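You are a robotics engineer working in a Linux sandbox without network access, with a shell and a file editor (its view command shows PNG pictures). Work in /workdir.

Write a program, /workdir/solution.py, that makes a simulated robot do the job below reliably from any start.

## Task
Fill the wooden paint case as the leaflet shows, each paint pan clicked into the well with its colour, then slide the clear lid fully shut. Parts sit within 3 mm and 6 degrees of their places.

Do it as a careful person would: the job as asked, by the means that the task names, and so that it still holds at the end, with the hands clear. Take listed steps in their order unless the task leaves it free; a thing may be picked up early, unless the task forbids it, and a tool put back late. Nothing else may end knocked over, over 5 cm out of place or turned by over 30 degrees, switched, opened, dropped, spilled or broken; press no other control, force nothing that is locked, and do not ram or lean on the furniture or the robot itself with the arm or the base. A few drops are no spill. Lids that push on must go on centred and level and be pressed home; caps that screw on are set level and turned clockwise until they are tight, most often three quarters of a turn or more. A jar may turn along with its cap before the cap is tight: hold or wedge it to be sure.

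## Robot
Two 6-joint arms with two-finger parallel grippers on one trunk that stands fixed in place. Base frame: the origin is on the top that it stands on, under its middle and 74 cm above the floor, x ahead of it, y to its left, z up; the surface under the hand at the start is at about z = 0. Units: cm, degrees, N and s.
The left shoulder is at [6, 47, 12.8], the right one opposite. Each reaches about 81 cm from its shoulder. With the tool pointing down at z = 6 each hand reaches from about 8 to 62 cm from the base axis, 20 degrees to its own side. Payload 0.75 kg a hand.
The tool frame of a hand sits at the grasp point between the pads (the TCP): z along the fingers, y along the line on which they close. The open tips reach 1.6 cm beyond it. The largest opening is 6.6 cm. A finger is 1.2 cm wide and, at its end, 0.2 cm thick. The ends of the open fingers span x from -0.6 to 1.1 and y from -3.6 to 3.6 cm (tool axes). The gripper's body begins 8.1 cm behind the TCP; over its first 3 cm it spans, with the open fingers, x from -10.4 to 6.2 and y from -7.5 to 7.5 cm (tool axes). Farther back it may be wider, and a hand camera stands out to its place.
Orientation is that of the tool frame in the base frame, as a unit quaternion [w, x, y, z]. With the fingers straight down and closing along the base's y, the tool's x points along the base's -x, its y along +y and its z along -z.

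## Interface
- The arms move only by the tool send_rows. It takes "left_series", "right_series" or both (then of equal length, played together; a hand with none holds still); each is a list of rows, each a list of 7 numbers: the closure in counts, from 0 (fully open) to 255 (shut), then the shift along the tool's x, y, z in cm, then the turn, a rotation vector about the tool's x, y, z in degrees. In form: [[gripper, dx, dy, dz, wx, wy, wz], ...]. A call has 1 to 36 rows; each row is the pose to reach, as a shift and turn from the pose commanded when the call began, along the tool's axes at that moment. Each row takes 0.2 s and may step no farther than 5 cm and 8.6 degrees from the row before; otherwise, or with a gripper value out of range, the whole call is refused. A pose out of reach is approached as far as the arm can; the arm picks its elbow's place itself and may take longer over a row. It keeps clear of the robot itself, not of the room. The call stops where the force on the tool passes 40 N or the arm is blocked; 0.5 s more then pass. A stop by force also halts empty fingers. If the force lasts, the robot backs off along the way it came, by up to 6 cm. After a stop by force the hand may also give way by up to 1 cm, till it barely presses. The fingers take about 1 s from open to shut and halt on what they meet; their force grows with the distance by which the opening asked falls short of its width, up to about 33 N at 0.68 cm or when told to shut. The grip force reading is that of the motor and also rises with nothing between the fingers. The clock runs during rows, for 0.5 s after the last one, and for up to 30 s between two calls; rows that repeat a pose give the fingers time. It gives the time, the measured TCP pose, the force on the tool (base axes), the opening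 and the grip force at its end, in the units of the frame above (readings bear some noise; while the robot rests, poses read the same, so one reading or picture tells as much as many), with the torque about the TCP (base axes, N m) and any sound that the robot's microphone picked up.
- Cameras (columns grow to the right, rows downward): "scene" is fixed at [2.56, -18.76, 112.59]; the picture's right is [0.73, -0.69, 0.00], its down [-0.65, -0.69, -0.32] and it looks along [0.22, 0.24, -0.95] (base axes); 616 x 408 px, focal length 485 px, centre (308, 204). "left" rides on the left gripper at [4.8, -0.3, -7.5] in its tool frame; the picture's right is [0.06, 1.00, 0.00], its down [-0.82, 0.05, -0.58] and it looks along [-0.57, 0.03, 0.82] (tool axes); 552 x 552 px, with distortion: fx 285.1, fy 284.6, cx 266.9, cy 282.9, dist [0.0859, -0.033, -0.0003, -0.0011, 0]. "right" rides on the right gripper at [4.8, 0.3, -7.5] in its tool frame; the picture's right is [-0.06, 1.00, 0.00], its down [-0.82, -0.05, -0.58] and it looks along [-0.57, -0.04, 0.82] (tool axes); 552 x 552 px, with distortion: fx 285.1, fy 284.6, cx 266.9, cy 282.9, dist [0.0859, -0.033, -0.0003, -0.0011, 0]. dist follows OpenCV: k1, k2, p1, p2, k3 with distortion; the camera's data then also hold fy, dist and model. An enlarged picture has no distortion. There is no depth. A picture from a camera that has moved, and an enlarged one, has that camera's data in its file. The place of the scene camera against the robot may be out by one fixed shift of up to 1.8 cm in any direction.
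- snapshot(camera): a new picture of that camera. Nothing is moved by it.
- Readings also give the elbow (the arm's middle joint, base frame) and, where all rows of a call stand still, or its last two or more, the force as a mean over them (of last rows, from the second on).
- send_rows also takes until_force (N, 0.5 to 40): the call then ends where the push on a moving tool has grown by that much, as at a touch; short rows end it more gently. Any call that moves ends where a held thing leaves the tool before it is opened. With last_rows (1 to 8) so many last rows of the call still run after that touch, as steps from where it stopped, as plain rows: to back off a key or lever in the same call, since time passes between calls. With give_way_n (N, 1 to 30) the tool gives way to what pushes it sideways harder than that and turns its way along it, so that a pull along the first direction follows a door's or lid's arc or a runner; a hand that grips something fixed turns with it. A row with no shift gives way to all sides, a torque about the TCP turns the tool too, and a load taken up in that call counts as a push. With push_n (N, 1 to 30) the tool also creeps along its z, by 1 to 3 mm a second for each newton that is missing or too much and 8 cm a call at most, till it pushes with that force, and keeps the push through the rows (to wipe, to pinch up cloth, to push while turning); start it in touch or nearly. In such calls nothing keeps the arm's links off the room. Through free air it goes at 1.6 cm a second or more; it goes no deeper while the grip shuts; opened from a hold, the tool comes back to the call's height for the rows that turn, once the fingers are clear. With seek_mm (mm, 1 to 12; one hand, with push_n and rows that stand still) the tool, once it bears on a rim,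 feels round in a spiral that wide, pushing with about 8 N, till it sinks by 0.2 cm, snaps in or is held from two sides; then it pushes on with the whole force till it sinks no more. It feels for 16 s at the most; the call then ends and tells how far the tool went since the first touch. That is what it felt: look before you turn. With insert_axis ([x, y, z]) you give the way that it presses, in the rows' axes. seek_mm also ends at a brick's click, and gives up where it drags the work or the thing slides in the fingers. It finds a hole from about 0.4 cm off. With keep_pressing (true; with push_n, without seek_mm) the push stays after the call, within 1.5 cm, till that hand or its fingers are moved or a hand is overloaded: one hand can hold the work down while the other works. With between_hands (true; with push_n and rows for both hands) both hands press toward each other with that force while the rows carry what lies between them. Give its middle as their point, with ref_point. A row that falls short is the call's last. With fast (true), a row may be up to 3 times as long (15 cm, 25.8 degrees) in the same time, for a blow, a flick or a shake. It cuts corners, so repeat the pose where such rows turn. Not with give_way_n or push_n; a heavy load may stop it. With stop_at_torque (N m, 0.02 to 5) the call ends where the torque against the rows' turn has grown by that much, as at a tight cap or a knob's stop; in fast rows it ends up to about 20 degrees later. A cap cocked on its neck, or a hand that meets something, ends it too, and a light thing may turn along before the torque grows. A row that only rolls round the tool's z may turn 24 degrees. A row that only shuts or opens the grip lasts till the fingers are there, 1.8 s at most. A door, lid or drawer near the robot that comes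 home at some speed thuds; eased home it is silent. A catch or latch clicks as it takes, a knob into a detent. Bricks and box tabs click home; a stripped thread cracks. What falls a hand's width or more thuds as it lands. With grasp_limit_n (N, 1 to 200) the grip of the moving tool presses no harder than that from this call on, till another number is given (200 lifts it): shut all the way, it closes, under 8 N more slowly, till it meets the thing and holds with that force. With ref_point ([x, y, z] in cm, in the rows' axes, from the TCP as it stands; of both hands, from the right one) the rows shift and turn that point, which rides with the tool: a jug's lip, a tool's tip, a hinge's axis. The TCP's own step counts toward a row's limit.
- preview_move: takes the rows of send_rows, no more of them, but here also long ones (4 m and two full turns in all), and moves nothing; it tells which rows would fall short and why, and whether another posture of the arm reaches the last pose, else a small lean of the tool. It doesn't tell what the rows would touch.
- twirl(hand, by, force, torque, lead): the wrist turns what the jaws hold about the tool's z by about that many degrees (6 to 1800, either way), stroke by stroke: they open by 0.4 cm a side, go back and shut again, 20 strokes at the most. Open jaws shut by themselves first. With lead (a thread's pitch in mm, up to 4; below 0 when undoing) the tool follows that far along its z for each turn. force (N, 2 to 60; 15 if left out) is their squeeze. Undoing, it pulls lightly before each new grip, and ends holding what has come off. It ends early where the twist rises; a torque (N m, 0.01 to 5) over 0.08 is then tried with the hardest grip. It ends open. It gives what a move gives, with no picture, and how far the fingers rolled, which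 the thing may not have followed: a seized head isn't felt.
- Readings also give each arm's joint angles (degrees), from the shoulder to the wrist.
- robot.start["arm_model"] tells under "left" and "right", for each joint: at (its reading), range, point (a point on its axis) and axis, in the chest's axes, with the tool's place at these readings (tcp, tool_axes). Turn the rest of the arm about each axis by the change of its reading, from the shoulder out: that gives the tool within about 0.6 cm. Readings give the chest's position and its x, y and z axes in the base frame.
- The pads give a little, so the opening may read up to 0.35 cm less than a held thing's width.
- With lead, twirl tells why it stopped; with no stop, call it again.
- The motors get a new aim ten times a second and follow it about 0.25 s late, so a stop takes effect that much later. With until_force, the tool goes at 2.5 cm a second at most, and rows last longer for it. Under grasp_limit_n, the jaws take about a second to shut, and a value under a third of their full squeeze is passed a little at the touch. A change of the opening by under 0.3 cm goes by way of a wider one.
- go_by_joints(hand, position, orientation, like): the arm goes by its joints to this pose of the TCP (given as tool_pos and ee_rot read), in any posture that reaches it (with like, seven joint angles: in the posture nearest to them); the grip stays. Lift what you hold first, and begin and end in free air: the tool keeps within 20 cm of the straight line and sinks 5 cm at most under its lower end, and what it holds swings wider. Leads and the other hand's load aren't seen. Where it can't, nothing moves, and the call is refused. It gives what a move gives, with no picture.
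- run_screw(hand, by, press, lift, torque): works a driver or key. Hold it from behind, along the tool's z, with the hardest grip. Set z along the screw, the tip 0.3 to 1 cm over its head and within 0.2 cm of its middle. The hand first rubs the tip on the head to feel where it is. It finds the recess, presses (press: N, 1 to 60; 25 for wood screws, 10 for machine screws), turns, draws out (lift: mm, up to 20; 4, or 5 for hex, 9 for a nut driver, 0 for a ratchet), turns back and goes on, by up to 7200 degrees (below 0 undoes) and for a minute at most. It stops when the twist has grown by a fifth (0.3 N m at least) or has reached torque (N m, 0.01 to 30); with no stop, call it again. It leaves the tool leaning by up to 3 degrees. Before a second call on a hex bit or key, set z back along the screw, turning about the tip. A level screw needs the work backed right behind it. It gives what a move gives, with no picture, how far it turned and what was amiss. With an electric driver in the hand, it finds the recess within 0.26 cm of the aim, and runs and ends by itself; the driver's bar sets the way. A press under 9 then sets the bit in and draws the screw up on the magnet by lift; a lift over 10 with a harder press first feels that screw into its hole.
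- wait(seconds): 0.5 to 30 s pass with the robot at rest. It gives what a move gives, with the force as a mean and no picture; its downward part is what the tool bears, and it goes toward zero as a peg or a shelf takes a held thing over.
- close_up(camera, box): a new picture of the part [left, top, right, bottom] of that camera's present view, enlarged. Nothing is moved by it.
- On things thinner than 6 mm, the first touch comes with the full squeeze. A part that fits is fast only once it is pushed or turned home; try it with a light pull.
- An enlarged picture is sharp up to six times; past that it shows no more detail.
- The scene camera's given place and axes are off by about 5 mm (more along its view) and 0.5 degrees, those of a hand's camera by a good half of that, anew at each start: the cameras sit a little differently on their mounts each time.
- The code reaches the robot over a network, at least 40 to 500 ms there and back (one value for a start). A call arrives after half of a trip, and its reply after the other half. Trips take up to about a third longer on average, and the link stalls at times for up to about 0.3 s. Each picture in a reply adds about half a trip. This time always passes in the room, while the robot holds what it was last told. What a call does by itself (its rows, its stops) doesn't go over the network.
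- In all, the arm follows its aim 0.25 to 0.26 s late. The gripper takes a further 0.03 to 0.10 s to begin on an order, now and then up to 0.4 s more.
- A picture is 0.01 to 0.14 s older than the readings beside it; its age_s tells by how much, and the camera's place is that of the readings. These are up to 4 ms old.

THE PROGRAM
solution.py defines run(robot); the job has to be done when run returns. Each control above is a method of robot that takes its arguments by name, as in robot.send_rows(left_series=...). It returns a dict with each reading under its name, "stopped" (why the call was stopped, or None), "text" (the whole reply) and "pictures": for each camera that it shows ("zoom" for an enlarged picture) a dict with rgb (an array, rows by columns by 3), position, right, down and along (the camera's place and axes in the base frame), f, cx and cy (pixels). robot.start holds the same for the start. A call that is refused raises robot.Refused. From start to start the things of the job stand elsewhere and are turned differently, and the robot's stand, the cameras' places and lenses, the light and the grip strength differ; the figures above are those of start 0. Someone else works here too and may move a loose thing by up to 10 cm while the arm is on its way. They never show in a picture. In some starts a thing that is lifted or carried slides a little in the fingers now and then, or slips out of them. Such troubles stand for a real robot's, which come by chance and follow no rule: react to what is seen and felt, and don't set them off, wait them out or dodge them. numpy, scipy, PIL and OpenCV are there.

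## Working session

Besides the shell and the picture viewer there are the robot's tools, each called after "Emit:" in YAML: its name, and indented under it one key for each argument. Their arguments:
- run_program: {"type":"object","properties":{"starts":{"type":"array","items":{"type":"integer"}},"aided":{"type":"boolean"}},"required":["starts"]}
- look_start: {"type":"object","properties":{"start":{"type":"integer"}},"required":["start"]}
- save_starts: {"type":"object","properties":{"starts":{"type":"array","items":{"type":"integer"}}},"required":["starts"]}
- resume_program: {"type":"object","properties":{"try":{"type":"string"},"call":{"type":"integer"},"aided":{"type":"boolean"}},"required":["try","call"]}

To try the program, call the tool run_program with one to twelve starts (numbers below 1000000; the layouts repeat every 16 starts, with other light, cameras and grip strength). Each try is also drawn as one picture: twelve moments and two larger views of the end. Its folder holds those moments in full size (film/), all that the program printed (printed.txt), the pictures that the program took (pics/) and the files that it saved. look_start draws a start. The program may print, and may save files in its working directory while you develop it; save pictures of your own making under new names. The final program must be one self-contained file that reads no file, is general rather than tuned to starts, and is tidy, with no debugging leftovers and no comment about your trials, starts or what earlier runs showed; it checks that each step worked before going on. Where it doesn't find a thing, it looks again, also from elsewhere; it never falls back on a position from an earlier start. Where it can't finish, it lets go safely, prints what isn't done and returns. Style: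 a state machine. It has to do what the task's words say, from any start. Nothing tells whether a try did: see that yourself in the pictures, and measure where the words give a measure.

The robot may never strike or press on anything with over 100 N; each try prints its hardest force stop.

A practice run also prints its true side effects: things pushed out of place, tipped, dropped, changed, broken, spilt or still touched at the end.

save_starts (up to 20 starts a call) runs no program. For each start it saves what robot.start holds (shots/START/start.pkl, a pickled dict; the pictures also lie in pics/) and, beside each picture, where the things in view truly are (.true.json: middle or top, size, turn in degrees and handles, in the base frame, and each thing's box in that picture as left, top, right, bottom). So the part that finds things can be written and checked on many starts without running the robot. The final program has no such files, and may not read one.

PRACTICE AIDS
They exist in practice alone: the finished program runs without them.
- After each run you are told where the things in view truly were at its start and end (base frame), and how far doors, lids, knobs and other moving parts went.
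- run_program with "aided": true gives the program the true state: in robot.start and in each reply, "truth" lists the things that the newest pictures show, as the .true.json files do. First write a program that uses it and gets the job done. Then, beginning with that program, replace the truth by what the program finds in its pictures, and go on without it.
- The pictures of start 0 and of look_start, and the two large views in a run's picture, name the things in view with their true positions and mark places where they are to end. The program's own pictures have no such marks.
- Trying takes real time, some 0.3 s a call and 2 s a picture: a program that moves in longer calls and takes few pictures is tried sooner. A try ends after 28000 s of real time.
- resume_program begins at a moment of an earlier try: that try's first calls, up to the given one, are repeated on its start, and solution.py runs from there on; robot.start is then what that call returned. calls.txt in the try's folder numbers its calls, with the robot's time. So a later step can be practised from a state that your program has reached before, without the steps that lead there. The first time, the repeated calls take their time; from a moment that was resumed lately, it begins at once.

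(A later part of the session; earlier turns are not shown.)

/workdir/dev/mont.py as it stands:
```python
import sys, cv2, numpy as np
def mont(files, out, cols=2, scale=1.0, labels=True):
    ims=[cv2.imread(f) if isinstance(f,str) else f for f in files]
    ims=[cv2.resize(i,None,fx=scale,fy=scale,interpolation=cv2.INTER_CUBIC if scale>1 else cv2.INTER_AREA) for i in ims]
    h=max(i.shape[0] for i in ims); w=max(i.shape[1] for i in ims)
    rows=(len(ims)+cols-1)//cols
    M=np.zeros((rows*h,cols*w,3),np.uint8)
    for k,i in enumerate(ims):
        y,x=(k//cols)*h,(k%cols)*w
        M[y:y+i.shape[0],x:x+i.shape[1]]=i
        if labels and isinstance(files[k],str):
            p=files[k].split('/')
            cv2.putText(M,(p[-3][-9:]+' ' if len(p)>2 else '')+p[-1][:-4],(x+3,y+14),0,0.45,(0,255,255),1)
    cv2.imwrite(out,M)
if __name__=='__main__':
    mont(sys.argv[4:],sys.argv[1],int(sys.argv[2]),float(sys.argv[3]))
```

```bash
cd /workdir; cat src/20_view.py; cat dev/spy.py dev/go.py dev/chaos.py dev/off.py dev/sh.sh dev/sum.py; cat tmp/t_w.py
```

```text
# ---------------------------------------------------------------------------------------------
# Pictures and edge fitting
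# ---------------------------------------------------------------------------------------------

TABLE_TINT = np.array([1.07, 1.0, 0.82])
PAINT = dict(red=(2, 9, 0.6), orange=(22, 8, 0.66), yellow=(44, 8, 0.66),
             green=(131, 30, 0.36), blue=(222, 18, 0.45), purple=(277, 22, 0.36))
PINK = (350, 14, 0.3)

# What grows across an edge, toward its inside, as weights on red, green and blue.
BRIGHT, DARK, WHITE, ANY = (0.34, 0.33, 0.33), (-0.34, -0.33, -0.33), (0, 0, 1), (0, 0, 0)
TINT = dict(red=(1, -0.5, -0.5), orange=(1, 0, -1), yellow=(0.5, 0.5, -1),
            green=(-0.8, 1, -0.2), blue=(-0.8, -0.2, 1), purple=(0.3, -1, 0.7))

Blob = namedtuple("Blob", "colour pixel outline")
Fit = namedtuple("Fit", "pose score count weight")


def camera_pose(picture):
    u, _, v = np.linalg.svd(np.array([picture["right"], picture["down"], picture["along"]]).T)
    return pose(picture["position"], u @ v)


def segment(a, b, inward, contrast, spacing=0.4):
    """Samples along a straight edge: place, direction, way to the inside, contrast."""
    a, b = np.array(a, float), np.array(b, float)
    n = max(2, round(norm(b - a) / spacing))
    places = a + ((np.arange(n) + 0.7) / (n + 0.4))[:, None] * (b - a)
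    return np.c_[places, np.tile(np.r_[(b - a) / norm(b - a), inward, contrast], (n, 1))]


def rectangle(xs, ys, z, contrast, spacing=0.4, corner=0.0):
    edges = []
    for k, s in ((0, 1), (1, -1)):
        edges.append(segment((xs[0] + corner, ys[k], z), (xs[1] - corner, ys[k], z), (0, s, 0),
                             contrast, spacing))
        edges.append(segment((xs[k], ys[0] + corner, z), (xs[k], ys[1] - corner, z), (s, 0, 0),
                             contrast, spacing))
    return np.concatenate(edges)


def circle(centre, radius, z, contrast, n=24):
    out = ring(1, 0, n)
    return np.c_[ring(radius, z, n, centre), np.cross(UP, out), -out, np.tile(contrast, (n, 1))]


def silhouette(points, eye, contrast, spacing=0.2):
    """Samples along the outline that a convex cloud of points shows to the eye."""
    middle = points.mean(axis=0)
    along = (middle - eye) / norm(middle - eye)
    across = np.linalg.svd(along[None])[2][1:]
    seen = (points - eye) @ across.T / np.maximum((points - eye) @ along, 0.1)[:, None]
    loop = points[cv2.convexHull(seen.astype(np.float32), returnPoints=False)[:, 0]]
    loop = np.r_[loop, loop[:1]]
    length = np.cumsum(np.r_[0, norm(np.diff(loop, axis=0), axis=1)])
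    marks = np.arange(spacing / 2, length[-1], spacing)
    k = np.searchsorted(length, marks) - 1
    direction = (loop[k + 1] - loop[k]) / (length[k + 1] - length[k])[:, None]
    places = loop[k] + direction * (marks - length[k])[:, None]
    return np.c_[places, direction, middle - places, np.tile(contrast, (len(k), 1))]


def moved(T, edges):
    return np.c_[apply(T, edges[:, :3]), edges[:, 3:6] @ T[:3, :3].T, edges[:, 6:9] @ T[:3, :3].T, edges[:, 9:]]


def white_balance(rgb):
    """Gains that give the table, which fills most of the picture, its usual tint."""
    pixels = rgb[:240:3, ::3].reshape(-1, 3).astype(float)
    light = pixels.max(axis=1)
    plain = pixels[(light > 90) & (light < 250) & (pixels.min(axis=1) > 0.6 * light)]
    return TABLE_TINT / np.median(plain / plain[:, 1:2], axis=0) if len(plain) > 500 else np.ones(3)


class View:
    """A picture of a hand camera, with the joints at which it was taken."""

    def __init__(self, arm, picture):
        self.arm, self.q, self.width = arm, arm.q.copy(), arm.width
        self.rgb, self.gains = picture["rgb"], (arm.balance / 255).astype(np.float32)
        self.focal = np.array([picture["f"], picture.get("fy", picture["f"])], float)
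        self.centre = np.array([picture["cx"], picture["cy"]], float) - 0.5
        self.lens = np.array(picture.get("dist", np.zeros(5)), float)
        self.size = np.array(self.rgb.shape[1::-1])
        self.place()

    @property
    @lru_cache(maxsize=1)
    def smooth(self):
        return cv2.GaussianBlur(self.rgb * self.gains, (0, 0), 0.7)

    @property
    @lru_cache(maxsize=1)
    def hsv(self):
        return cv2.cvtColor(self.smooth, cv2.COLOR_RGB2HSV)

    def place(self):
        """Put the camera and the fingers where the arm's present calibration has them."""
        self.pose, self.tool = self.arm.camera(self.q), self.arm.forward(self.q)
        self.back, self.eye = inv(self.pose), self.pose[:3, 3]
        self.hand = [solid.at(self.tool) for solid in finger_solids(self.width)]

    def from_joints(self, q):
        """What the camera would have in view at other joint angles, with the fingers open."""
        other = copy.copy(self)
        other.q, other.width = q, WIDEST
        other.place()
        return other

    def project(self, points):
        c = apply(self.back, points)
        x, y = (c[:, :2] / np.maximum(c[:, 2:], 1e-3)).T
        k1, k2, p1, p2, k3 = self.lens
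        r = np.minimum(x * x + y * y, 2.2)
        gain = 1 + r * (k1 + r * (k2 + r * k3))
        x, y = np.clip(x, -9, 9), np.clip(y, -9, 9)
        bent = np.c_[x * gain + 2 * p1 * x * y + p2 * (r + 2 * x * x),
                     y * gain + 2 * p2 * x * y + p1 * (r + 2 * y * y)]
        return bent * self.focal + self.centre

    def on_plane(self, pixels, z):
        """Where the pixels' rays meet the level plane at height z."""
        plain = ((np.reshape(pixels, (-1, 1, 2)) - self.centre) / self.focal).astype(float)
        plain = cv2.undistortPoints(plain, np.eye(3), self.lens)[:, 0]
        rays = np.c_[plain, np.ones(len(plain))] @ self.pose[:3, :3].T
        reach = (z - self.eye[2]) / np.minimum(rays[:, 2], -1e-3)
        return self.eye + rays * np.where(reach > 0, reach, 1e4)[:, None]

    def sees(self, points, covers=(), margin=0.1, border=3):
        """Which points lie in the picture, hidden neither by the fingers nor by the covers."""
        pixels = self.project(points)
        seen = np.all((pixels > border) & (pixels < self.size - 1 - border), axis=1)
        for solids, grown in ((self.hand, 0.12), (covers, margin)):
            for solid in solids:
                seen &= ~solid.hides(points, self.eye, grown)
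        return seen

    def sample(self, pixels):
        pixels = pixels.astype(np.float32)
        return cv2.remap(self.smooth, pixels[..., 0], pixels[..., 1], cv2.INTER_LINEAR,
                         borderMode=cv2.BORDER_REPLICATE)

    def mask(self, hue, spread, saturation):
        h, s, v = self.hsv.transpose(2, 0, 1)
        return (np.abs(wrap(h - hue)) < spread) & (s > saturation) & (v > 0.13)

    def is_white(self, point):
        """Whether the picture is light and without colour round a point."""
        pixels = self.project(point + ring(0.4, 0, 6))
        _, saturation, value = cv2.cvtColor(self.sample(pixels[None]), cv2.COLOR_RGB2HSV)[0].T
        return saturation.max() < 0.25 and value.mean() > 0.8 * np.median(self.hsv[::8, ::8, 2])

    @staticmethod
    def patches(mask, colour=None, least=12):
        outlines = cv2.findContours(mask.astype(np.uint8), cv2.RETR_EXTERNAL, cv2.CHAIN_APPROX_NONE)[0]
        blobs = []
        for outline in outlines:
            m = cv2.moments(outline)
            if m["m00"] >= least:
                blobs.append(Blob(colour, np.array([m["m10"], m["m01"]]) / m["m00"], outline[:, 0]))
        return blobs

    def paint_blobs(self, least=12):
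        return [blob for colour in PAINT for blob in self.patches(self.mask(*PAINT[colour]), colour, least)]

    def footprint(self, blob, z):
        """Middle, length, width and direction of a blob, were it to lie at height z."""
        points = self.on_plane(blob.outline, z)[:, :2].astype(np.float32)
        middle, (a, b), angle = cv2.minAreaRect(points)
        return np.array(middle), max(a, b), min(a, b), angle if a >= b else angle + 90

    def find_edges(self, pixels, normals, contrast, reach):
        """Search along the normals for each edge: its distance and whether there is one."""
        steps = np.arange(-reach - 0.5, reach + 0.6, 0.5)
        profile = self.sample(pixels[:, None] + steps[:, None] * normals[:, None])
        slope = (profile[:, 2:] - profile[:, :-2]) / (profile.mean(axis=(1, 2))[:, None, None] + 0.08)
        steps = steps[1:-1]
        signed = np.einsum("nsc,nc->ns", slope, contrast)
        strength = np.where(contrast.any(axis=1)[:, None], signed, norm(slope, axis=2) * 0.6)
        peaks = np.zeros_like(strength)
        inner = strength[:, 1:-1]
        peaks[:, 1:-1] = inner * ((inner >= strength[:, :-2]) & (inner >= strength[:, 2:]))
        k = np.clip((np.sqrt(np.maximum(peaks, 0)) * (1 - 0.5 * (steps / reach) ** 2)).argmax(axis=1),
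                    1, len(steps) - 2)
        rows = np.arange(len(k))
        a, b, c = strength[rows, k - 1], strength[rows, k], strength[rows, k + 1]
        fine = np.clip(0.5 * (a - c) / np.minimum(a - 2 * b + c, -1e-9), -0.5, 0.5)
        return steps[k] + 0.5 * fine, peaks[rows, k] > 0.025

    def fit(self, edges_for, start, sigma, reach=8.0, covers=(), frame=None):
        """Fit an edge model, beginning at the pose start.

        sigma tells how far the pose may be from start, as shift and turn in the given frame.
        The score is the share of the visible samples that have an edge where the model has one.
        """
        frame = start if frame is None else frame
        rest = inv(frame) @ start
        prior = np.diag(1 / np.square(sigma))
        x, T = np.zeros(6), start
        stages = [reach] + [r for r in (14, 9, 6, 4, 2.5) if r < reach] + [2.0, 2.0]
        for stage in stages:
            edges = edges_for(apply(inv(T), self.eye))
            edges = edges[self.sees(apply(T, edges[:, :3]), covers)]
            if len(edges) < 8:
                return Fit(start, 0.0, 0, np.zeros((6, 6)))
            points = edges[:, :3]
            pixels = self.project(apply(T, points))
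            along = self.project(apply(T, points + 0.01 * edges[:, 3:6])) - pixels
            inside = self.project(apply(T, points + 0.01 * edges[:, 6:9])) - pixels
            normals = along[:, ::-1] * [-1, 1] / (norm(along, axis=1)[:, None] + 1e-12)
            normals *= np.where((normals * inside).sum(axis=1) < 0, -1, 1)[:, None]
            offset, found = self.find_edges(pixels, normals, edges[:, 9:], stage)
            slopes = np.array([((self.project(apply(frame @ twist(x + d) @ rest, points)) - pixels)
                                * normals).sum(axis=1) * 1e3 for d in 1e-3 * np.eye(6)]).T
            step = np.zeros(6)
            for scale in (0.7, 0.5, 0.35, 0.25, 0.25):
                weight = found / (1 + ((offset - slopes @ step) / (scale * stage)) ** 2)
                weighted = slopes.T * weight
                step = np.linalg.solve(weighted @ slopes + prior, weighted @ offset - prior @ x)
            x += step
            T = frame @ twist(x) @ rest
        good = found & (np.abs(offset - slopes @ step) < 1.0)
        return Fit(T, good.mean(), int(good.sum()), weighted @ slopes)

    def find_outline(self, edges, floor, covers, least):
        """Level poses, up to half a turn, at which a flat edge model matches the picture, the best first."""
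        scale, span, tint = 5.0, min(1.2 * self.eye[2], 40.0), edges[0, 9:]
        middle = self.eye[:2] + 0.3 * self.eye[2] * self.pose[:2, 2]
        axis = np.arange(-span, span, 1 / scale)
        grid = np.dstack([*np.meshgrid(middle[0] + axis, middle[1] + axis),
                          np.full((len(axis),) * 2, floor + edges[0, 2])])
        coarse = grid[2::4, 2::4]
        seen = self.sees(coarse.reshape(-1, 3), covers).reshape(coarse.shape[:2]).astype(np.float32)
        pixels = self.project(grid.reshape(-1, 3)).reshape(*grid.shape[:2], 2)
        shade = np.log(self.sample(pixels) + 0.03) @ tint.astype(np.float32)
        slopes = np.array(np.gradient(shade)[::-1])
        slopes *= cv2.resize(cv2.erode(seen, None), shade.shape) / (norm(slopes, axis=0) + 0.03)
        half = int(norm(edges[:, :2], axis=1).max() * scale) + 3
        best, yaws = np.zeros((2, *shade.shape), np.float32)
        for yaw in np.linspace(0, 180, int(half * 1.5), endpoint=False):
            R = turn(z=yaw)
            columns, rows = (edges[:, :3] @ R[:2].T * scale + half).round().astype(int).T
            match = 0
            for slope, inward in zip(slopes, R[:2] @ edges[:, 6:9].T * np.sign(edges[:, 9:] @ tint)):
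                template = np.zeros((2 * half + 1,) * 2, np.float32)
                np.add.at(template, (rows, columns), inward / len(edges))
                match = match + cv2.filter2D(slope, -1, template, borderType=cv2.BORDER_CONSTANT)
            yaws[match > best] = yaw
            best = np.maximum(best, match)
        peaks = np.argwhere((best > least) & (best == cv2.dilate(best, np.ones((21, 21)))))
        return [flat(*grid[row, column, :2], yaws[row, column], floor)
                for row, column in sorted(peaks, key=lambda peak: -best[tuple(peak)])]

    def constellation(self, marks, slack):
        """Level poses at which coloured discs (colour, x, y, z, radius) match the paint blobs."""
        blobs = self.paint_blobs(least=5)
        pairs = []
        for k, (colour, x, y, z, radius) in enumerate(marks):
            for blob in (b for b in blobs if b.colour == colour):
                place = self.on_plane(blob.pixel, z)[0]
                size = math.sqrt(cv2.contourArea(blob.outline) / np.pi) + 0.5
                if 0.5 < size * apply(self.back, place)[2] / self.focal[0] / radius < 1.5:
                    pairs.append((k, complex(x, y), complex(*place[:2])))
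        if len(pairs) < 3:
            return []
        mark, model, seen = map(np.array, zip(*pairs))
        guesses = {}
        for i, j in itertools.combinations(range(len(pairs)), 2):
            if abs(model[j] - model[i]) < 1:
                continue
            spin = (seen[j] - seen[i]) / (model[j] - model[i])
            if abs(abs(spin) - 1) > slack:
                continue
            error = np.abs(seen[i] + spin * (model - model[i]) - seen)
            hits = np.flatnonzero(error < 0.3 + 2.5 * slack)
            if len(set(mark[hits])) >= 3:
                a, b = model[hits], seen[hits]
                spin = np.vdot(a - a.mean(), b - b.mean())
                origin = b.mean() - a.mean() * spin / abs(spin)
                guesses[tuple(hits)] = (len(set(mark[hits])),
                                        flat(origin.real, origin.imag, np.angle(spin, deg=True)))
        return sorted(guesses.values(), key=lambda guess: -guess[0])




import pickle, time, traceback, os
np.set_printoptions(suppress=True,linewidth=220,precision=2)
NOW=[0,0]
_print=print
LOGF=[]
def _log(*a):
    if not LOGF: LOGF.append(open('log.txt','w'))
    _print(*a,file=LOGF[0],flush=True)
def log(*a): _log('%.0f/%d'%tuple(NOW),*a)
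def print(*a,**k): _log(*a); _print(*a)
class Spy:
    def __init__(s,robot): s.r=robot; s.start=robot.start; s.Refused=robot.Refused; s.truth={}; s.note(robot.start); s.last=robot.start
    def note(s,r):
        for t in r.get('truth',[]) or []: s.truth[t['name']]=t
    def __getattr__(s,n):
        def f(**kw):
            r=getattr(s.r,n)(**kw); s.note(r); NOW[1]+=1
            if 'time_s' in r: NOW[0]=r['time_s']; s.last=r
            extra=[l[:200] for l in r['text'].split('\n') if l and not l.startswith(('time_s','left_','right_','chest','left joints allow','right joints allow','stops so far','taken')) and 'times; it has' not in l]
            if extra: log('   >>',extra)
            return r
        return f
SHOTS=[]; CHECK={}
_view_init=View.__init__
def _init(self,arm,picture):
    _view_init(self,arm,picture); SHOTS.append(dict(side=arm.side,q=arm.q.copy(),width=arm.width,picture={k:v for k,v in picture.items() if k!='rgb'},call=NOW[1],cal=arm.cal.copy(),balance=arm.balance,mount=arm.mount,shoulder=arm.shoulder))
View.__init__=_init
def freeze(o,job):
    if isinstance(o,Arm): return ('@arm',o.side)
    if isinstance(o,Solid): return ('@solid',o.points,o.planes)
    if isinstance(o,View): return None
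    if hasattr(o,'_fields'): return ('@nt',type(o).__name__,[freeze(x,job) for x in o])
    if isinstance(o,(list,tuple,set)): return type(o)(freeze(x,job) for x in o)
    if isinstance(o,dict): return {k:freeze(v,job) for k,v in o.items()}
    if isinstance(o,np.ndarray): return o.copy()
    if callable(o): return ('@state',o.__name__)
    return o
def thaw(o,job):
    if isinstance(o,tuple) and o and isinstance(o[0],str) and o[0].startswith('@'):
        if o[0]=='@arm': return job.arms[o[1]=='right']
        if o[0]=='@solid': return Solid(o[1],o[2])
        if o[0]=='@state': return getattr(job,o[1])
        return globals()[o[1]](*[thaw(x,job) for x in o[2]])
    if isinstance(o,(list,tuple,set)): return type(o)(thaw(x,job) for x in o)
    if isinstance(o,dict): return {k:thaw(v,job) for k,v in o.items()}
    return o
def checkpoint(job,state):
    pick=lambda o,skip: freeze({k:v for k,v in vars(o).items() if k not in skip},job)
    CHECK[NOW[1]]=dict(state=state,arms=[pick(a,('robot',)) for a in job.arms],scene=pick(job.scene,('arms',)),job=pick(job,('arms','scene','robot')))
def restore(cls,robot,run,call):
    c=pickle.load(open(f'/workdir/runs/{run}/check.pkl','rb'))[call]; NOW[1]=call
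    real=getattr(robot,'start',None); robot.start=pickle.load(open('/workdir/shots/4/start.pkl','rb'))
    job=cls(robot); robot.start=real
    for a,d in zip(job.arms,c['arms']): vars(a).update({k:v for k,v in thaw(d,job).items() if k!='last_view'})
    vars(job.scene).update(thaw(c['scene'],job)); vars(job).update(thaw(c['job'],job))
    job.scene.failures=Counter(job.scene.failures); job.troubles=Counter(job.troubles); job.detours=Counter(job.detours)
    return job,getattr(job,c['state'])
def dump(**kw):
    pickle.dump(dict(shots=SHOTS,**kw),open('log.pkl','wb')); pickle.dump(CHECK,open('check.pkl','wb'))
LONG=dict(palette='mixing palette',brush='paint brush',eraser='eraser',lid='clear sliding lid',case='wooden paint case',**{c:c+' paint pan' for c in PAINT})
def tr(job,name,shoot=True):
    r=job.arm.robot; name=name.split()[0]
    if not r.truth: return
    if shoot: r.snapshot(camera=job.arm.side)
    t=r.truth.get(LONG[name]); c=r.truth['wooden paint case']
    if t: log('   truth',name,apply(inv(flat(*c['centre'][:2],c['yaw'])),t['centre'])-(PARTS[name].seat[:3,3]*(1,1,0)),'yaw',wrap(t['yaw']-c['yaw'],PARTS[name].period),'tilt',t['tilt'],t['foot_top_z'],'case',c['centre'],c['yaw'],c['tilt'])
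def main(robot,cls,resume=None):
    robot=Spy(robot)
    if resume: job,state=restore(cls,robot,*resume)
    else: job=cls(robot); state=job.wake
    try: job.run(state)
    except Exception: print(traceback.format_exc())
    dump()
def run(robot): main(robot,Job)
import random
class J(Job):
    dropped=set()
    def travel(self, arm, goal, without=()):
        if self.hold is None or arm is not self.arm or self.name in self.dropped or self.name not in PARTS: return super().travel(arm,goal,without)
        self.dropped.add(self.name)
        rnd=random.Random(hash((round(float(self.scene.case[0,3]),2),list(PARTS).index(self.name))))
        if rnd.random()>(0.4 if self.name in WELLS else 0.8): return super().travel(arm,goal,without)
        hand=np.r_[hand_points(arm.width), load_points(SHAPES[self.name].solids, self.hold)]
        path=self.scene.route(arm, goal, hand, self.scene.obstacles(arm, without), self.hold)
        k=max(1,int(len(path)*rnd.uniform(0.2,0.95)))
        arm.follow(path[:k],2.4); arm.closure=closure_for(min(arm.width+1.2,WIDEST)); arm.follow(path[k:k+4] or path[-1:],2.4); self.robot.wait(seconds=1)
        log('CHAOS',self.name,k,len(path),untwist(inv(self.scene.case)@arm.tool@self.hold))
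        raise Trouble('chaos '+self.name)
def run(robot): main(robot,J)
exec(open('/workdir/dev/lib.py').read())
exec(open('/workdir/dev/spy.py').read())
def log(*a): pass
print=_print
class Dummy:
    start=None
    class Refused(Exception): pass
def offline(run,call): return restore(Job,Dummy(),run,call)
show () 
{ 
    f=/workdir/runs/$1/log.txt; [ -f $f ] || f=/workdir/runs/$1/printed.txt
    awk -v a="$2" -v b="$3" '{split($1,t,"/"); if(t[2]!="") c=t[2]+0; if(c>=a&&c<=b) print}' $f | cut -c1-200
}
import sys,glob,re,os
for d in sorted(glob.glob(f'/workdir/runs/{sys.argv[1]}_start*'),key=lambda d:int(d.split('start')[-1])):
    f=d+'/log.txt' if os.path.exists(d+'/log.txt') else d+'/printed.txt'
    L=open(f).read().split('\n'); name=''; hops={}; ev=[]; call=''
    for l in L:
        m=re.match(r'\d+/(\d+)',l); call=m.group(1) if m else call
        if 'STATE' in l:
            name=l.split()[-1]
            if l.split()[2] in('revisit','drag_case','search','set_down'): ev.append(f'{l.split()[2]}:{name[:3]}@{call}')
        if re.match(r'\S+ left \d',l): hops[name]=hops.get(name,0)+1
        if l.startswith(('Trouble','Traceback','Not in')): ev.append(f'[{l.replace("Trouble: the ","")[:46]}@{call}]')
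        if '>>' in l and ('stopped' in l or 'pop' in l or 'thud' in l or 'reach' in l): ev.append('<'+l.split('>>')[1][3:70]+'>')
    print(d.split('/')[-1],call,{k[:3]:v for k,v in hops.items() if v>1},' '.join(ev)[:900])
exec(open('/workdir/dev/off.py').read())
import os
for d in sorted(glob.glob('/workdir/runs/02[02]_*')+glob.glob('/workdir/runs/018_*')):
    run=os.path.basename(d); C=pickle.load(open(d+'/check.pkl','rb')); S=shots(run)
    for c in [c for c in C if C[c]['state']=='lay_lid']:
        job,_=offline(run,c)
        if c+1 not in S.d: continue
        v=S[c+1]; sc=job.scene; cov=[HAND_BLOCK.at(job.arm.tool)]
        P=corners((5,10,15,20,25),(-7.5,7.5),(3.4,5.6)); s=v.sees(apply(sc.case,P),cov)
        lid=v.fit(lid_edges,job.arm.tool@job.hold,[0.5, 0.5, 0.4, 1.5, 2.5, 1.5],14,cov)
        J=np.c_[np.eye(3),-np.cross(np.eye(3),LID_NOSE)*-np.pi/180]
        sig=np.sqrt(np.diag(J@inv(lid.weight+1e-3*np.eye(6))@J.T))
        print(run,c,apply(inv(sc.case),v.eye),s[P[:,1]<0].sum(),s[P[:,1]>0].sum(),lid.count,sig*10)
```

```bash
cd /workdir; cat dev/lib.py; python3 tmp/t_w.py 2>&1 | tail -40
```

```text
import sys,glob,pickle,time
exec(''.join(open(f).read() for f in sorted(glob.glob('/workdir/src/*.py'))))
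np.set_printoptions(suppress=True,linewidth=220,precision=2)
sys.path.insert(0,'/workdir/dev')
from mont import mont
class FakeRobot:
    def __init__(s,start): s.start=start
def draw(view,edges,T,img=None,col=(0,255,0),scale=1,covers=(),allpts=False):
    if img is None:
        img=cv2.resize((np.clip(view.rgb*view.gains,0,1)*255).astype(np.uint8)[:,:,::-1].copy(),None,fx=scale,fy=scale,interpolation=cv2.INTER_CUBIC)
    P=apply(T,edges[:,:3]); 
    if not allpts: P=P[view.sees(P,covers)]
    for u in (view.project(P)+.5)*scale-.5:
        if np.abs(u).max()<5000: cv2.circle(img,(int(round(u[0])),int(round(u[1]))),1 if scale>1 else 0,col,-1)
    return img
def mkview(a,q,w,p):
    a.q=q; a.width=w; return View(a,p)
def table_balance(pics):
    r=[]
    for p in pics:
        px=p['rgb'][:240:3,::3].reshape(-1,3).astype(float); v=px.max(1); s=1-px.min(1)/np.maximum(v,1)
        k=(v>110)&(v<250)&(s<.38); r.append(px[k]/px[k][:,1:2])
    m=np.median(np.concatenate(r),0); return TABLE_TINT/m
def allviews():
    D=pickle.load(open('/workdir/tmp/D.pkl','rb'))
    for st,d in D.items():
        L=d['L']; arms={s:Arm(FakeRobot(L['start']),s) for s in('left','right')}
        for s,a in arms.items(): a.cal=d['cal'][s]; a.balance=table_balance([x[4] for x in L['shots'] if x[0]==s and x[1]=='survey'])
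        tr={n:flat(*(np.array(t['centre'][:2])+d['shift']),t['yaw']) for n,t in L['truth'].items()}
        for s,tag,q,w,p in L['shots']: yield st,tag,mkview(arms[s],q,w,p),tr
def rect(v,T,z,xr,yr,res=40,grid=True):
    xs=np.arange(xr[0],xr[1],1/res); ys=np.arange(yr[1],yr[0],-1/res); X,Y=np.meshgrid(xs,ys)
    uv=v.project(apply(T,np.c_[X.ravel(),Y.ravel(),np.full(X.size,z)])).astype(np.float32)
    im=(np.clip(cv2.remap(v.rgb*v.gains,uv[:,0].reshape(X.shape),uv[:,1].reshape(X.shape),cv2.INTER_CUBIC),0,1)*255).astype(np.uint8)[:,:,::-1].copy()
    if grid:
        for x in range(int(np.ceil(xr[0])),int(xr[1])+1):
            cv2.putText(im,str(x),(int((x-xr[0])*res)-6,12),0,.4,(0,0,255),1)
            for y in range(int(np.ceil(yr[0])),int(yr[1])+1): cv2.circle(im,(int((x-xr[0])*res),int((yr[1]-y)*res)),1,(0,0,255),-1)
        for y in range(int(np.ceil(yr[0])),int(yr[1])+1): cv2.putText(im,str(y),(0,int((yr[1]-y)*res)+4),0,.4,(0,0,255),1)
    return im

LONG=dict(palette='mixing palette',brush='paint brush',eraser='eraser',lid='clear sliding lid',case='wooden paint case',leaflet='leaflet',carton='taped stock carton',**{c:c+' paint pan' for c in PAINT})
def picfile(run,k):
    calls=[int(l.split()[0]) for l in open(f'/workdir/runs/{run}/calls.txt') if 'snapshot' in l]
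    files=sorted((f for f in glob.glob(f'/workdir/runs/{run}/pics/*.png') if '/000_' not in f),key=lambda f:int(f.split('/')[-1].split('_')[0]))
    return files[calls.index(k)-len(calls)]
class shots:
    def __init__(s,run):
        s.run=run; s.d={x['call']:x for x in pickle.load(open(f'/workdir/runs/{run}/log.pkl','rb'))['shots']}; s.st=pickle.load(open('/workdir/shots/4/start.pkl','rb'))
    def __iter__(s): return iter(s.d)
    def __getitem__(s,k):
        x=s.d[k]; a=Arm(FakeRobot(s.st),x['side']); a.cal=x['cal']; a.balance=x['balance']; a.mount=x['mount']; a.shoulder=x['shoulder']; a.last_view=None
        p=dict(x['picture'])
        if 'rgb' not in p: p['rgb']=cv2.imread(picfile(s.run,k))[:,:,::-1].copy()
        return mkview(a,x['q'],x['width'],p)
def log(*a): pass
def tile(ims,cols,path='/workdir/tmp/a.png',scale=1):
    ims=list(ims)+[np.zeros_like(ims[0])]*(-len(ims)%cols)
    cv2.imwrite(path,cv2.resize(np.vstack([np.hstack(ims[i:i+cols]) for i in range(0,len(ims),cols)]),None,fx=scale,fy=scale,interpolation=cv2.INTER_AREA))
018_start1 425 [-1.88 -0.02 21.96] 10 10 349 [0.31 0.2  0.26]
018_start10 339 [ 1.79 -5.45 18.65] 5 10 217 [0.41 0.55 0.56]
018_start12 353 [-1.73 -5.18 16.21] 5 10 237 [0.56 0.31 0.35]
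018_start13 411 [ 0.68 -1.03 28.61] 10 10 360 [0.29 0.21 0.42]
018_start14 778 [-8.27 -7.06 22.15] 7 10 251 [0.92 0.42 0.5 ]
018_start15 356 [ 1.96 -5.31 18.66] 5 9 158 [0.45 0.66 0.91]
018_start3 593 [-0.35 -5.91 22.56] 5 10 258 [0.44 0.47 0.44]
018_start8 381 [-1.05 -3.86 21.95] 4 10 249 [0.47 0.25 0.34]
018_start9 371 [-2.89 -6.17 26.91] 10 10 349 [0.43 0.25 0.38]
020_start16 562 [-10.76   8.85  17.34] 10 9 213 [1.51 0.46 0.58]
020_start18 490 [-2.9   7.86 18.48] 10 6 241 [0.76 0.52 0.46]
020_start20 479 [ 1.58 -5.49 18.78] 5 10 254 [0.37 0.39 0.5 ]
020_start21 355 [ 4.17 -0.78 25.04] 8 5 219 [0.19 0.19 0.35]
020_start22 333 [  2.56 -12.21  26.64] 10 8 288 [0.45 0.22 0.35]
020_start25 359 [ 4.32 -1.44 24.98] 8 5 195 [0.4  0.22 0.48]
020_start27 363 [ 1.45 -5.77 19.34] 5 10 223 [0.44 0.58 0.59]
020_start30 388 [-1.86 -5.01 15.8 ] 6 10 236 [0.6  0.32 0.34]
022_start32 513 [-10.51   8.58  17.54] 10 9 195 [1.55 0.49 0.55]
022_start33 497 [-6.04 -0.87 18.94] 10 10 353 [0.56 0.25 0.25]
022_start33 526 [-5.93 -1.83 19.14] 8 10 327 [0.66 0.24 0.27]
022_start33 573 [-6.13 -1.9  19.04] 9 10 322 [0.69 0.26 0.27]
022_start33 590 [10.81 -3.   22.64] 4 8 147 [0.87 2.88 7.24]
022_start33 653 [-5.75 -2.48 18.94] 6 10 299 [0.89 0.24 0.31]
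022_start35 425 [-0.59 -5.65 22.19] 5 10 274 [0.43 0.29 0.36]
022_start36 685 [ 2.   -5.05 18.63] 5 10 228 [0.41 0.58 0.54]
022_start37 409 [ 1.23 -5.36 19.32] 5 10 210 [0.41 0.57 0.64]
022_start38 620 [14.18 -3.39 30.9 ] 8 6 170 [0.17 0.67 3.64]
```

```bash
cd /workdir; python3 dev/sum.py 022; nproc
```

```text
022_start32 540 {'era': 2} search:ora@96 [Trouble: chaos orange.@120] search:ora@123 [Trouble: chaos yellow.@170] search:yel@173 set_down:yel@184 [Trouble: chaos blue.@267] search:blu@271 set_down:blu@281 [Trouble: chaos palette.@359] search:pal@362 set_down:lid@473 [Trouble: chaos lid.@476] search:lid@480 set_down:lid@490
022_start33 677 {} [Trouble: chaos orange.@100] search:ora@104 set_down:ora@114 [Trouble: chaos purple.@255] search:pur@259 [Trouble: chaos palette.@308] search:pal@312 drag_case:era@347 [Trouble: chaos brush.@386] search:bru@390 set_down:bru@401 drag_case:lid@446 drag_case:lid@463 <stopped in row 5 (right hand): the held thing left the tool; the co> drag_case:lid@478 [case and the lid are not seen where they shoul@510] [case and the lid are not seen where they shoul@543] set_down:lid@548 [case and the lid are not seen where they shoul@574] [lid does not sit in its place.@620] search:lid@622
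022_start34 16 {} [Trouble: there is no clear way for the right h@0] [Trouble: there is no clear way for the right h@8] [Traceback (most recent call last):@16]
022_start35 452 {'pal': 6} [Trouble: chaos palette.@248] search:pal@252 [Trouble: chaos brush.@364] search:bru@368 <heard: thud']> [Trouble: chaos lid.@408] search:lid@411
022_start36 709 {'pal': 2} [Trouble: chaos green.@163] search:gre@166 [Trouble: no hand can take the green on its sid@168] search:gre@170 [Trouble: no hand can take the green on its sid@172] search:gre@174 [Trouble: no hand can take the green on its sid@176] search:gre@178 [Trouble: no hand can take the green on its sid@180] search:gre@182 set_down:sid@197 set_down:sid@216 [green on its side is no longer where it was se@228] search:gre@232 set_down:gre@252 [green is no longer where it was seen.@264] search:gre@268 set_down:dow@278 set_down:sid@298 set_down:sid@317 set_down:gre@336 [Trouble: chaos purple.@419] search:pur@423 set_down:pur@433 [Trouble: chaos palette.@486] search:pal@490 [palette is no longer where it was seen.@504] search:pal@508 set_down:pal@528 [Trouble: chaos eraser.@583] search:era@587 [Trouble: chaos brush.@624] search:bru@628 [Trouble: chaos lid.@666] search:lid@670
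022_start37 434 {'era': 2} [Trouble: chaos orange.@102] search:ora@106 [Trouble: chaos palette.@272] search:pal@276 [Trouble: chaos eraser.@315] search:era@319 [Trouble: chaos lid.@393] search:lid@396
022_start38 659 {} [Trouble: chaos red.@74] search:red@77 set_down:red@86 [fingers did not close on the palette.@273] search:pal@278 [Trouble: chaos eraser.@328] search:era@332 [eraser does not sit in its place.@340] search:era@342 set_down:era@360 [Trouble: chaos brush.@405] search:bru@409 set_down:bru@420 [Trouble: chaos lid.@476] search:lid@480 [lid has slipped out of the fingers.@490] <stopped (right hand): the held thing left the tool; the commanded p> search:lid@496 set_down:lid@505 [other hand cannot see the open end of the case@530] [other hand cannot see the open end of the case@539] set_down:lid@543 set_down:lid@563 [lid has slipped out of the fingers.@581] <stopped (right hand): the held thing left the tool; the commanded p> search:lid@587 set_down:lid@597 [right hand cannot reach where it has to go.@634] search:lid@641
022_start39 552 {} [Trouble: chaos red.@74] search:red@78 set_down:red@88 [Trouble: chaos green.@204] search:gre@207 [Trouble: chaos blue.@249] search:blu@252 set_down:dow@270 set_down:sid@288 set_down:sid@307 set_down:blu@326 [Trouble: chaos palette.@412] search:pal@416 [fingers do not get down round the eraser.@454] set_down:era@466 <heard: thud']> [Trouble: chaos eraser.@469] search:era@472 [Trouble: chaos brush.@507] search:bru@511 [Trouble: no hand can take the brush to its pla@513] search:bru@515 [Trouble: no hand can take the brush to its pla@517] search:bru@519 [Trouble: no hand can take the brush to its pla@521] search:bru@523 [Trouble: no hand can take the brush to its pla@527] search:bru@529 [Trouble: no hand can take the brush to its pla@533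] search:bru@535 [Trouble: no hand can take the brush to its pla@537] search:bru@539 [Trouble: no hand can take the brush to its pla@543] search:bru@545 [Tr
2
```

```bash
cd /workdir; source dev/sh.sh; show 022_start38 468 660 | grep -v "lower\|line " | cut -c1-170
```

```text
654/471 grasped [ 0.07  0.09 -0.09 -0.3   0.32 -0.32] 1.5
656/472 STATE carry_lid lid
656/473 held [-0.05 -0.03  0.11  2.36 -0.7   0.5 ] 0.99 94 1
661/476 CHAOS lid 12 31 [24.21 14.69  5.12  0.09 -0.36 12.57]
Trouble: chaos lid.
661/476 STATE recover lid
665/480 STATE choose lid
665/480 STATE search lid
668/482 case (array([ 0.09, -0.06,  0.01, -0.05, -0.05,  0.07]), np.float64(0.72), 213)
668/482    locate lid [0.0] [  32.91  -15.58   -0.04    0.      0.02 -109.95] 0.96 422
668/482 found lid [  32.91  -15.58    0.     -0.     -0.   -109.95]
668/482    truth lid [25.48 19.09  1.1 ] yaw 16.0 tilt 0 [0.0, 2.1] case [31.9, 16.7, 2.2] -126.0 0
668/482 STATE choose lid
668/482 STATE approach lid
668/482 plan lid right 3.44 [ 29.53 -24.99   2.3 ] pitch 12 width 1.6 3.6 spot False
674/483 STATE grasp lid
674/484 part [ 0.03 -0.06 -0.06 -0.06 -0.08 -0.16] 0.89 131
680/489 grasped [ 0.01 -0.02 -0.08 -0.41  0.4  -0.32] 1.54
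681/490 STATE carry_lid lid
Trouble: the lid has slipped out of the fingers.
681/491 STATE recover lid
682/492    >> ['stopped (right hand): the held thing left the tool; the commanded pose is now the measured one']
687/496 STATE choose lid
687/496 STATE search lid
692/498 case None
692/498    locate lid [0.0] [  32.89  -15.68   -0.05    0.03   -0.03 -110.  ] 0.92 344
692/498 found lid [  32.89  -15.68    0.     -0.     -0.   -110.  ]
692/498    truth lid [25.56 19.15  1.1 ] yaw 16.0 tilt 0 [0.0, 2.1] case [31.9, 16.7, 2.2] -126.0 0
692/498 STATE choose lid
692/498 STATE approach lid
692/498 plan lid right 0.49 [ 29.28 -25.01   2.15] pitch 0 width 1.6 3.6 spot [ 24.  -8.   0.   0.   0. 135.]
697/499 STATE grasp lid
697/500 part [-0.04 -0.02 -0.03 -0.04 -0.1  -0.08] 0.91 179
702/504 grasped [ 0.01 -0.08  0.07 -0.51  0.25 -0.43] 1.53
704/505 STATE set_down lid
709/507 held [-0.03  0.01  0.15 -2.47 -1.24  0.04] 0.91 85 1
719/517    truth lid [24.54  7.28  1.1 ] yaw -100.0 tilt 0 [0.0, 2.1] case [31.9, 16.7, 2.2] -126.0 0
719/517 STATE choose lid
719/517 STATE approach lid
719/517 plan lid left 1.66 [16.91 -0.76  2.3 ] pitch 12 width 1.6 3.6 spot False
729/519 STATE grasp lid
729/520 part [-0.08  0.08 -0.21 -0.24  0.24 -0.36] 0.86 121
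735/526 grasped [ 0.05 -0.04  0.11  1.07  0.02  0.27] 1.51
737/527 STATE carry_lid lid
737/528 held [-0.05  0.01  0.4   1.4  -0.44 -0.03] 0.85 74 1
742/530 held [-0.   -0.01  0.02  0.13  0.08 -0.17] 0.82 71 1
Trouble: the other hand cannot see the open end of the case.
742/530 STATE recover lid
746/534 STATE regain_case lid
750/536 case (array([-0.11,  0.08, -0.04, -0.03,  0.16,  0.01]), np.float64(0.92), 153)
750/536 STATE carry_lid lid
750/537 held [ 0.07 -0.01  0.24  1.35  0.81 -0.78] 0.91 80 1
754/539 held [ 0.07 -0.01  0.35  1.55  0.4  -0.03] 0.83 76 1
Trouble: the other hand cannot see the open end of the case.
754/539 STATE recover lid
758/543 STATE put_aside lid
758/543 STATE set_down lid
764/545 held [ 0.    0.01  0.04  0.53 -0.37  0.09] 0.86 78 1
774/554    truth lid [26.75  4.07  1.1 ] yaw -99.0 tilt 0 [0.0, 2.1] case [31.9, 16.7, 2.2] -126.0 0
774/554 STATE choose lid
774/554 STATE approach lid
774/554 plan lid right 2.23 [13.36 -0.39  2.22] pitch -24 width 1.6 3.6 spot [ 24. -20.   0.   0.   0. 180.]
790/556 STATE grasp lid
790/557 part [-0.02 -0.1   0.03 -0.06 -0.26  0.04] 0.92 200
796/562 grasped [ 0.09 -0.01 -0.11 -0.26 -0.13 -0.24] 1.55
797/563 STATE set_down lid
800/565 held [ 0.02  0.04 -0.12 -0.43  0.22 -0.14] 0.8 108 1
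809/573    truth lid [34.27 14.47  1.1 ] yaw -54.0 tilt 0 [0.0, 2.1] case [31.9, 16.7, 2.2] -126.0 0
809/573 STATE choose lid
809/573 STATE approach lid
809/573 plan lid right 4.66 [ 14.01 -20.     2.3 ] pitch 12 width 1.6 3.6 spot False
811/574 STATE grasp lid
811/575 part [-0.09 -0.07 -0.04 -0.08 -0.07  0.14] 0.87 129
817/580 grasped [ 0.08  0.04  0.07 -0.6   0.14 -0.54] 1.53
818/581 STATE carry_lid lid
Trouble: the lid has slipped out of the fingers.
818/582 STATE recover lid
819/583    >> ['stopped (right hand): the held thing left the tool; the commanded pose is now the measured one']
824/587 STATE choose lid
824/587 STATE search lid
826/589 case (array([-0.09, -0.11, -0.04, -0.08,  0.01, -0.04]), np.float64(0.73), 388)
826/589    locate lid [0.0] [  24.13  -19.87   -0.06   -0.31    0.18 -179.86] 1.0 385
826/589 found lid [  24.13  -19.87    0.     -0.     -0.   -179.86]
826/589    truth lid [34.13 14.5   1.1 ] yaw -54.0 tilt 0 [0.0, 2.1] case [31.9, 16.7, 2.2] -126.0 0
826/589 STATE choose lid
826/589 STATE approach lid
826/589 plan lid right 0.49 [ 14.13 -19.69   2.15] pitch 0 width 1.6 3.6 spot [ 36. -12.   0.   0.   0.   0.]
836/590 STATE grasp lid
836/591 part [-0.01  0.03  0.04 -0.16 -0.2  -0.19] 0.9 176
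842/596 grasped [ 0.11  0.03 -0.03 -0.55 -0.05 -0.  ] 1.53
843/597 STATE set_down lid
852/600 held [-0.04  0.02  0.07 -2.76 -1.39 -0.23] 0.9 83 1
861/608    truth lid [20.67 19.42  1.1 ] yaw 126.0 tilt 0 [0.0, 2.1] case [31.9, 16.7, 2.2] -126.0 0
861/608 STATE choose lid
861/608 STATE approach lid
861/608 plan lid right 5.71 [ 46.   -11.52   2.22] pitch -12 width 1.6 3.6 spot False
868/610 STATE grasp lid
868/611 part [-0.06  0.08 -0.03 -0.2  -0.2  -0.05] 0.94 210
873/615 grasped [-0.03 -0.05  0.08 -0.19  0.31  0.13] 1.57
875/616 STATE carry_lid lid
875/617 held [-0.06 -0.03  0.08  2.5   1.35  0.55] 0.88 88 1
881/619 held [-0.01 -0.    0.01 -0.39  0.12 -0.18] 0.86 84 1
885/620 STATE lay_lid lid
885/621 watch case (array([ 0.09,  0.05, -0.01, -0.03,  0.35, -0.12]), np.float64(0.88), 464) lid [ 0.13 -0.02  0.16  0.48  2.09 -0.3 ] 1.0 170
885/621    nose [12.53  0.07  6.23] knob [33.52  0.1   5.54] [0.4  1.88 0.08]
885/622    truth lid [23.09 -0.08  6.9 ] yaw 0.0 tilt 3 [5.2, 8.5] case [31.9, 16.7, 2.2] -126.0 0
886/624 watch case (array([-0.1 , -0.09, -0.04, -0.11,  0.42, -0.08]), np.float64(0.88), 469) lid [-0.14 -0.12 -0.13 -0.14  0.79 -0.03] 1.0 201
886/624    nose [10.87  0.02  4.29] knob [31.87  0.06  4.48] [ 0.14 -0.53  0.13]
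886/625    truth lid [21.43 -0.17  5.4 ] yaw 0.0 tilt 1 [4.1, 6.7] case [31.9, 16.7, 2.2] -126.0 0
888/627 watch case (array([-0.02, -0.03, -0.07, -0.17,  0.42,  0.03]), np.float64(0.89), 471) lid [-0.    0.01 -0.26 -0.14  0.55  0.03] 1.0 207
888/627    nose [10.73 -0.07  3.48] knob [31.73  0.08  3.75] [-0.18 -0.74  0.38]
888/628    truth lid [21.29 -0.15  4.6 ] yaw 0.0 tilt 1 [3.4, 5.8] case [31.9, 16.7, 2.2] -126.0 0
888/628 STATE enter_lid lid
890/630 watch case (array([-0.01, -0.03, -0.08, -0.13,  0.45, -0.04]), np.float64(0.87), 463) lid [-0.04 -0.04 -0.1  -0.14  1.51 -0.08] 1.0 246
890/630    nose [ 7.9  -0.08  3.45] knob [28.9   0.01  3.34] [0.19 0.3  0.23]
890/631    truth lid [18.49 -0.21  4.5 ] yaw 0.0 tilt 0 [3.4, 5.6] case [31.9, 16.7, 2.2] -126.0 0
893/633 watch case (array([-0.01, -0.03, -0.1 , -0.06,  0.43,  0.03]), np.float64(0.91), 482) lid [ 0.01 -0.01 -0.18 -0.39  0.62 -0.07] 0.99 295
893/633    nose [ 3.5  -0.08  3.45] knob [24.5  -0.08  3.27] [ 0.01  0.5  -0.  ]
893/634    truth lid [14.05 -0.22  4.5 ] yaw 0.0 tilt 0 [3.4, 5.6] case [31.9, 16.7, 2.2] -126.0 0
893/634 STATE shut_lid lid
Trouble: the right hand cannot reach where it has to go.
902/637 STATE recover lid
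906/641 STATE choose lid
906/641 STATE search lid
910/643 case (array([ 0.14,  0.2 ,  0.01, -0.08,  0.02,  0.16]), np.float64(0.79), 425)
910/643    locate lid [0.7, 2.2, 3.4] [  31.07   14.37    3.44   -0.      0.59 -125.96] 0.87 346
910/643 found lid [  31.08   14.36    3.4    -0.     -0.   -125.97]
910/643    truth lid [2.35 0.06 4.5 ] yaw 0.0 tilt 0 [3.4, 5.5] case [31.9, 16.7, 2.2] -126.0 0
910/643 STATE choose lid
910/643 STATE approach lid
910/643 plan lid left 4.22 [24.97  6.44  5.78] pitch 24 width 1.6 3.6 spot False
922/645 STATE grasp lid
922/646 part [ 0.05  0.14 -0.3   1.19  0.29 -0.18] 0.95 183
927/650 grasped [0.11 0.09 0.14 0.35 0.02 0.07] 1.53
927/650 STATE shut_lid lid
932/654    truth lid [ 0.05 -0.01  4.5 ] yaw -1.0 tilt 0 [3.4, 5.6] case [31.9, 16.7, 2.2] -126.0 0
936/657 STATE choose lid
936/657 STATE inspect lid
939/659 case (array([-0.01,  0.06, -0.02,  0.19,  0.22,  0.22]), np.float64(0.72), 484)
939/659 seated lid [ 0.04 -0.   -0.03  0.01  0.09 -0.14] 0.96 421 rise 0.0
939/659 STATE choose lid
939/659 STATE finish lid
The case is filled and its lid is shut.
```

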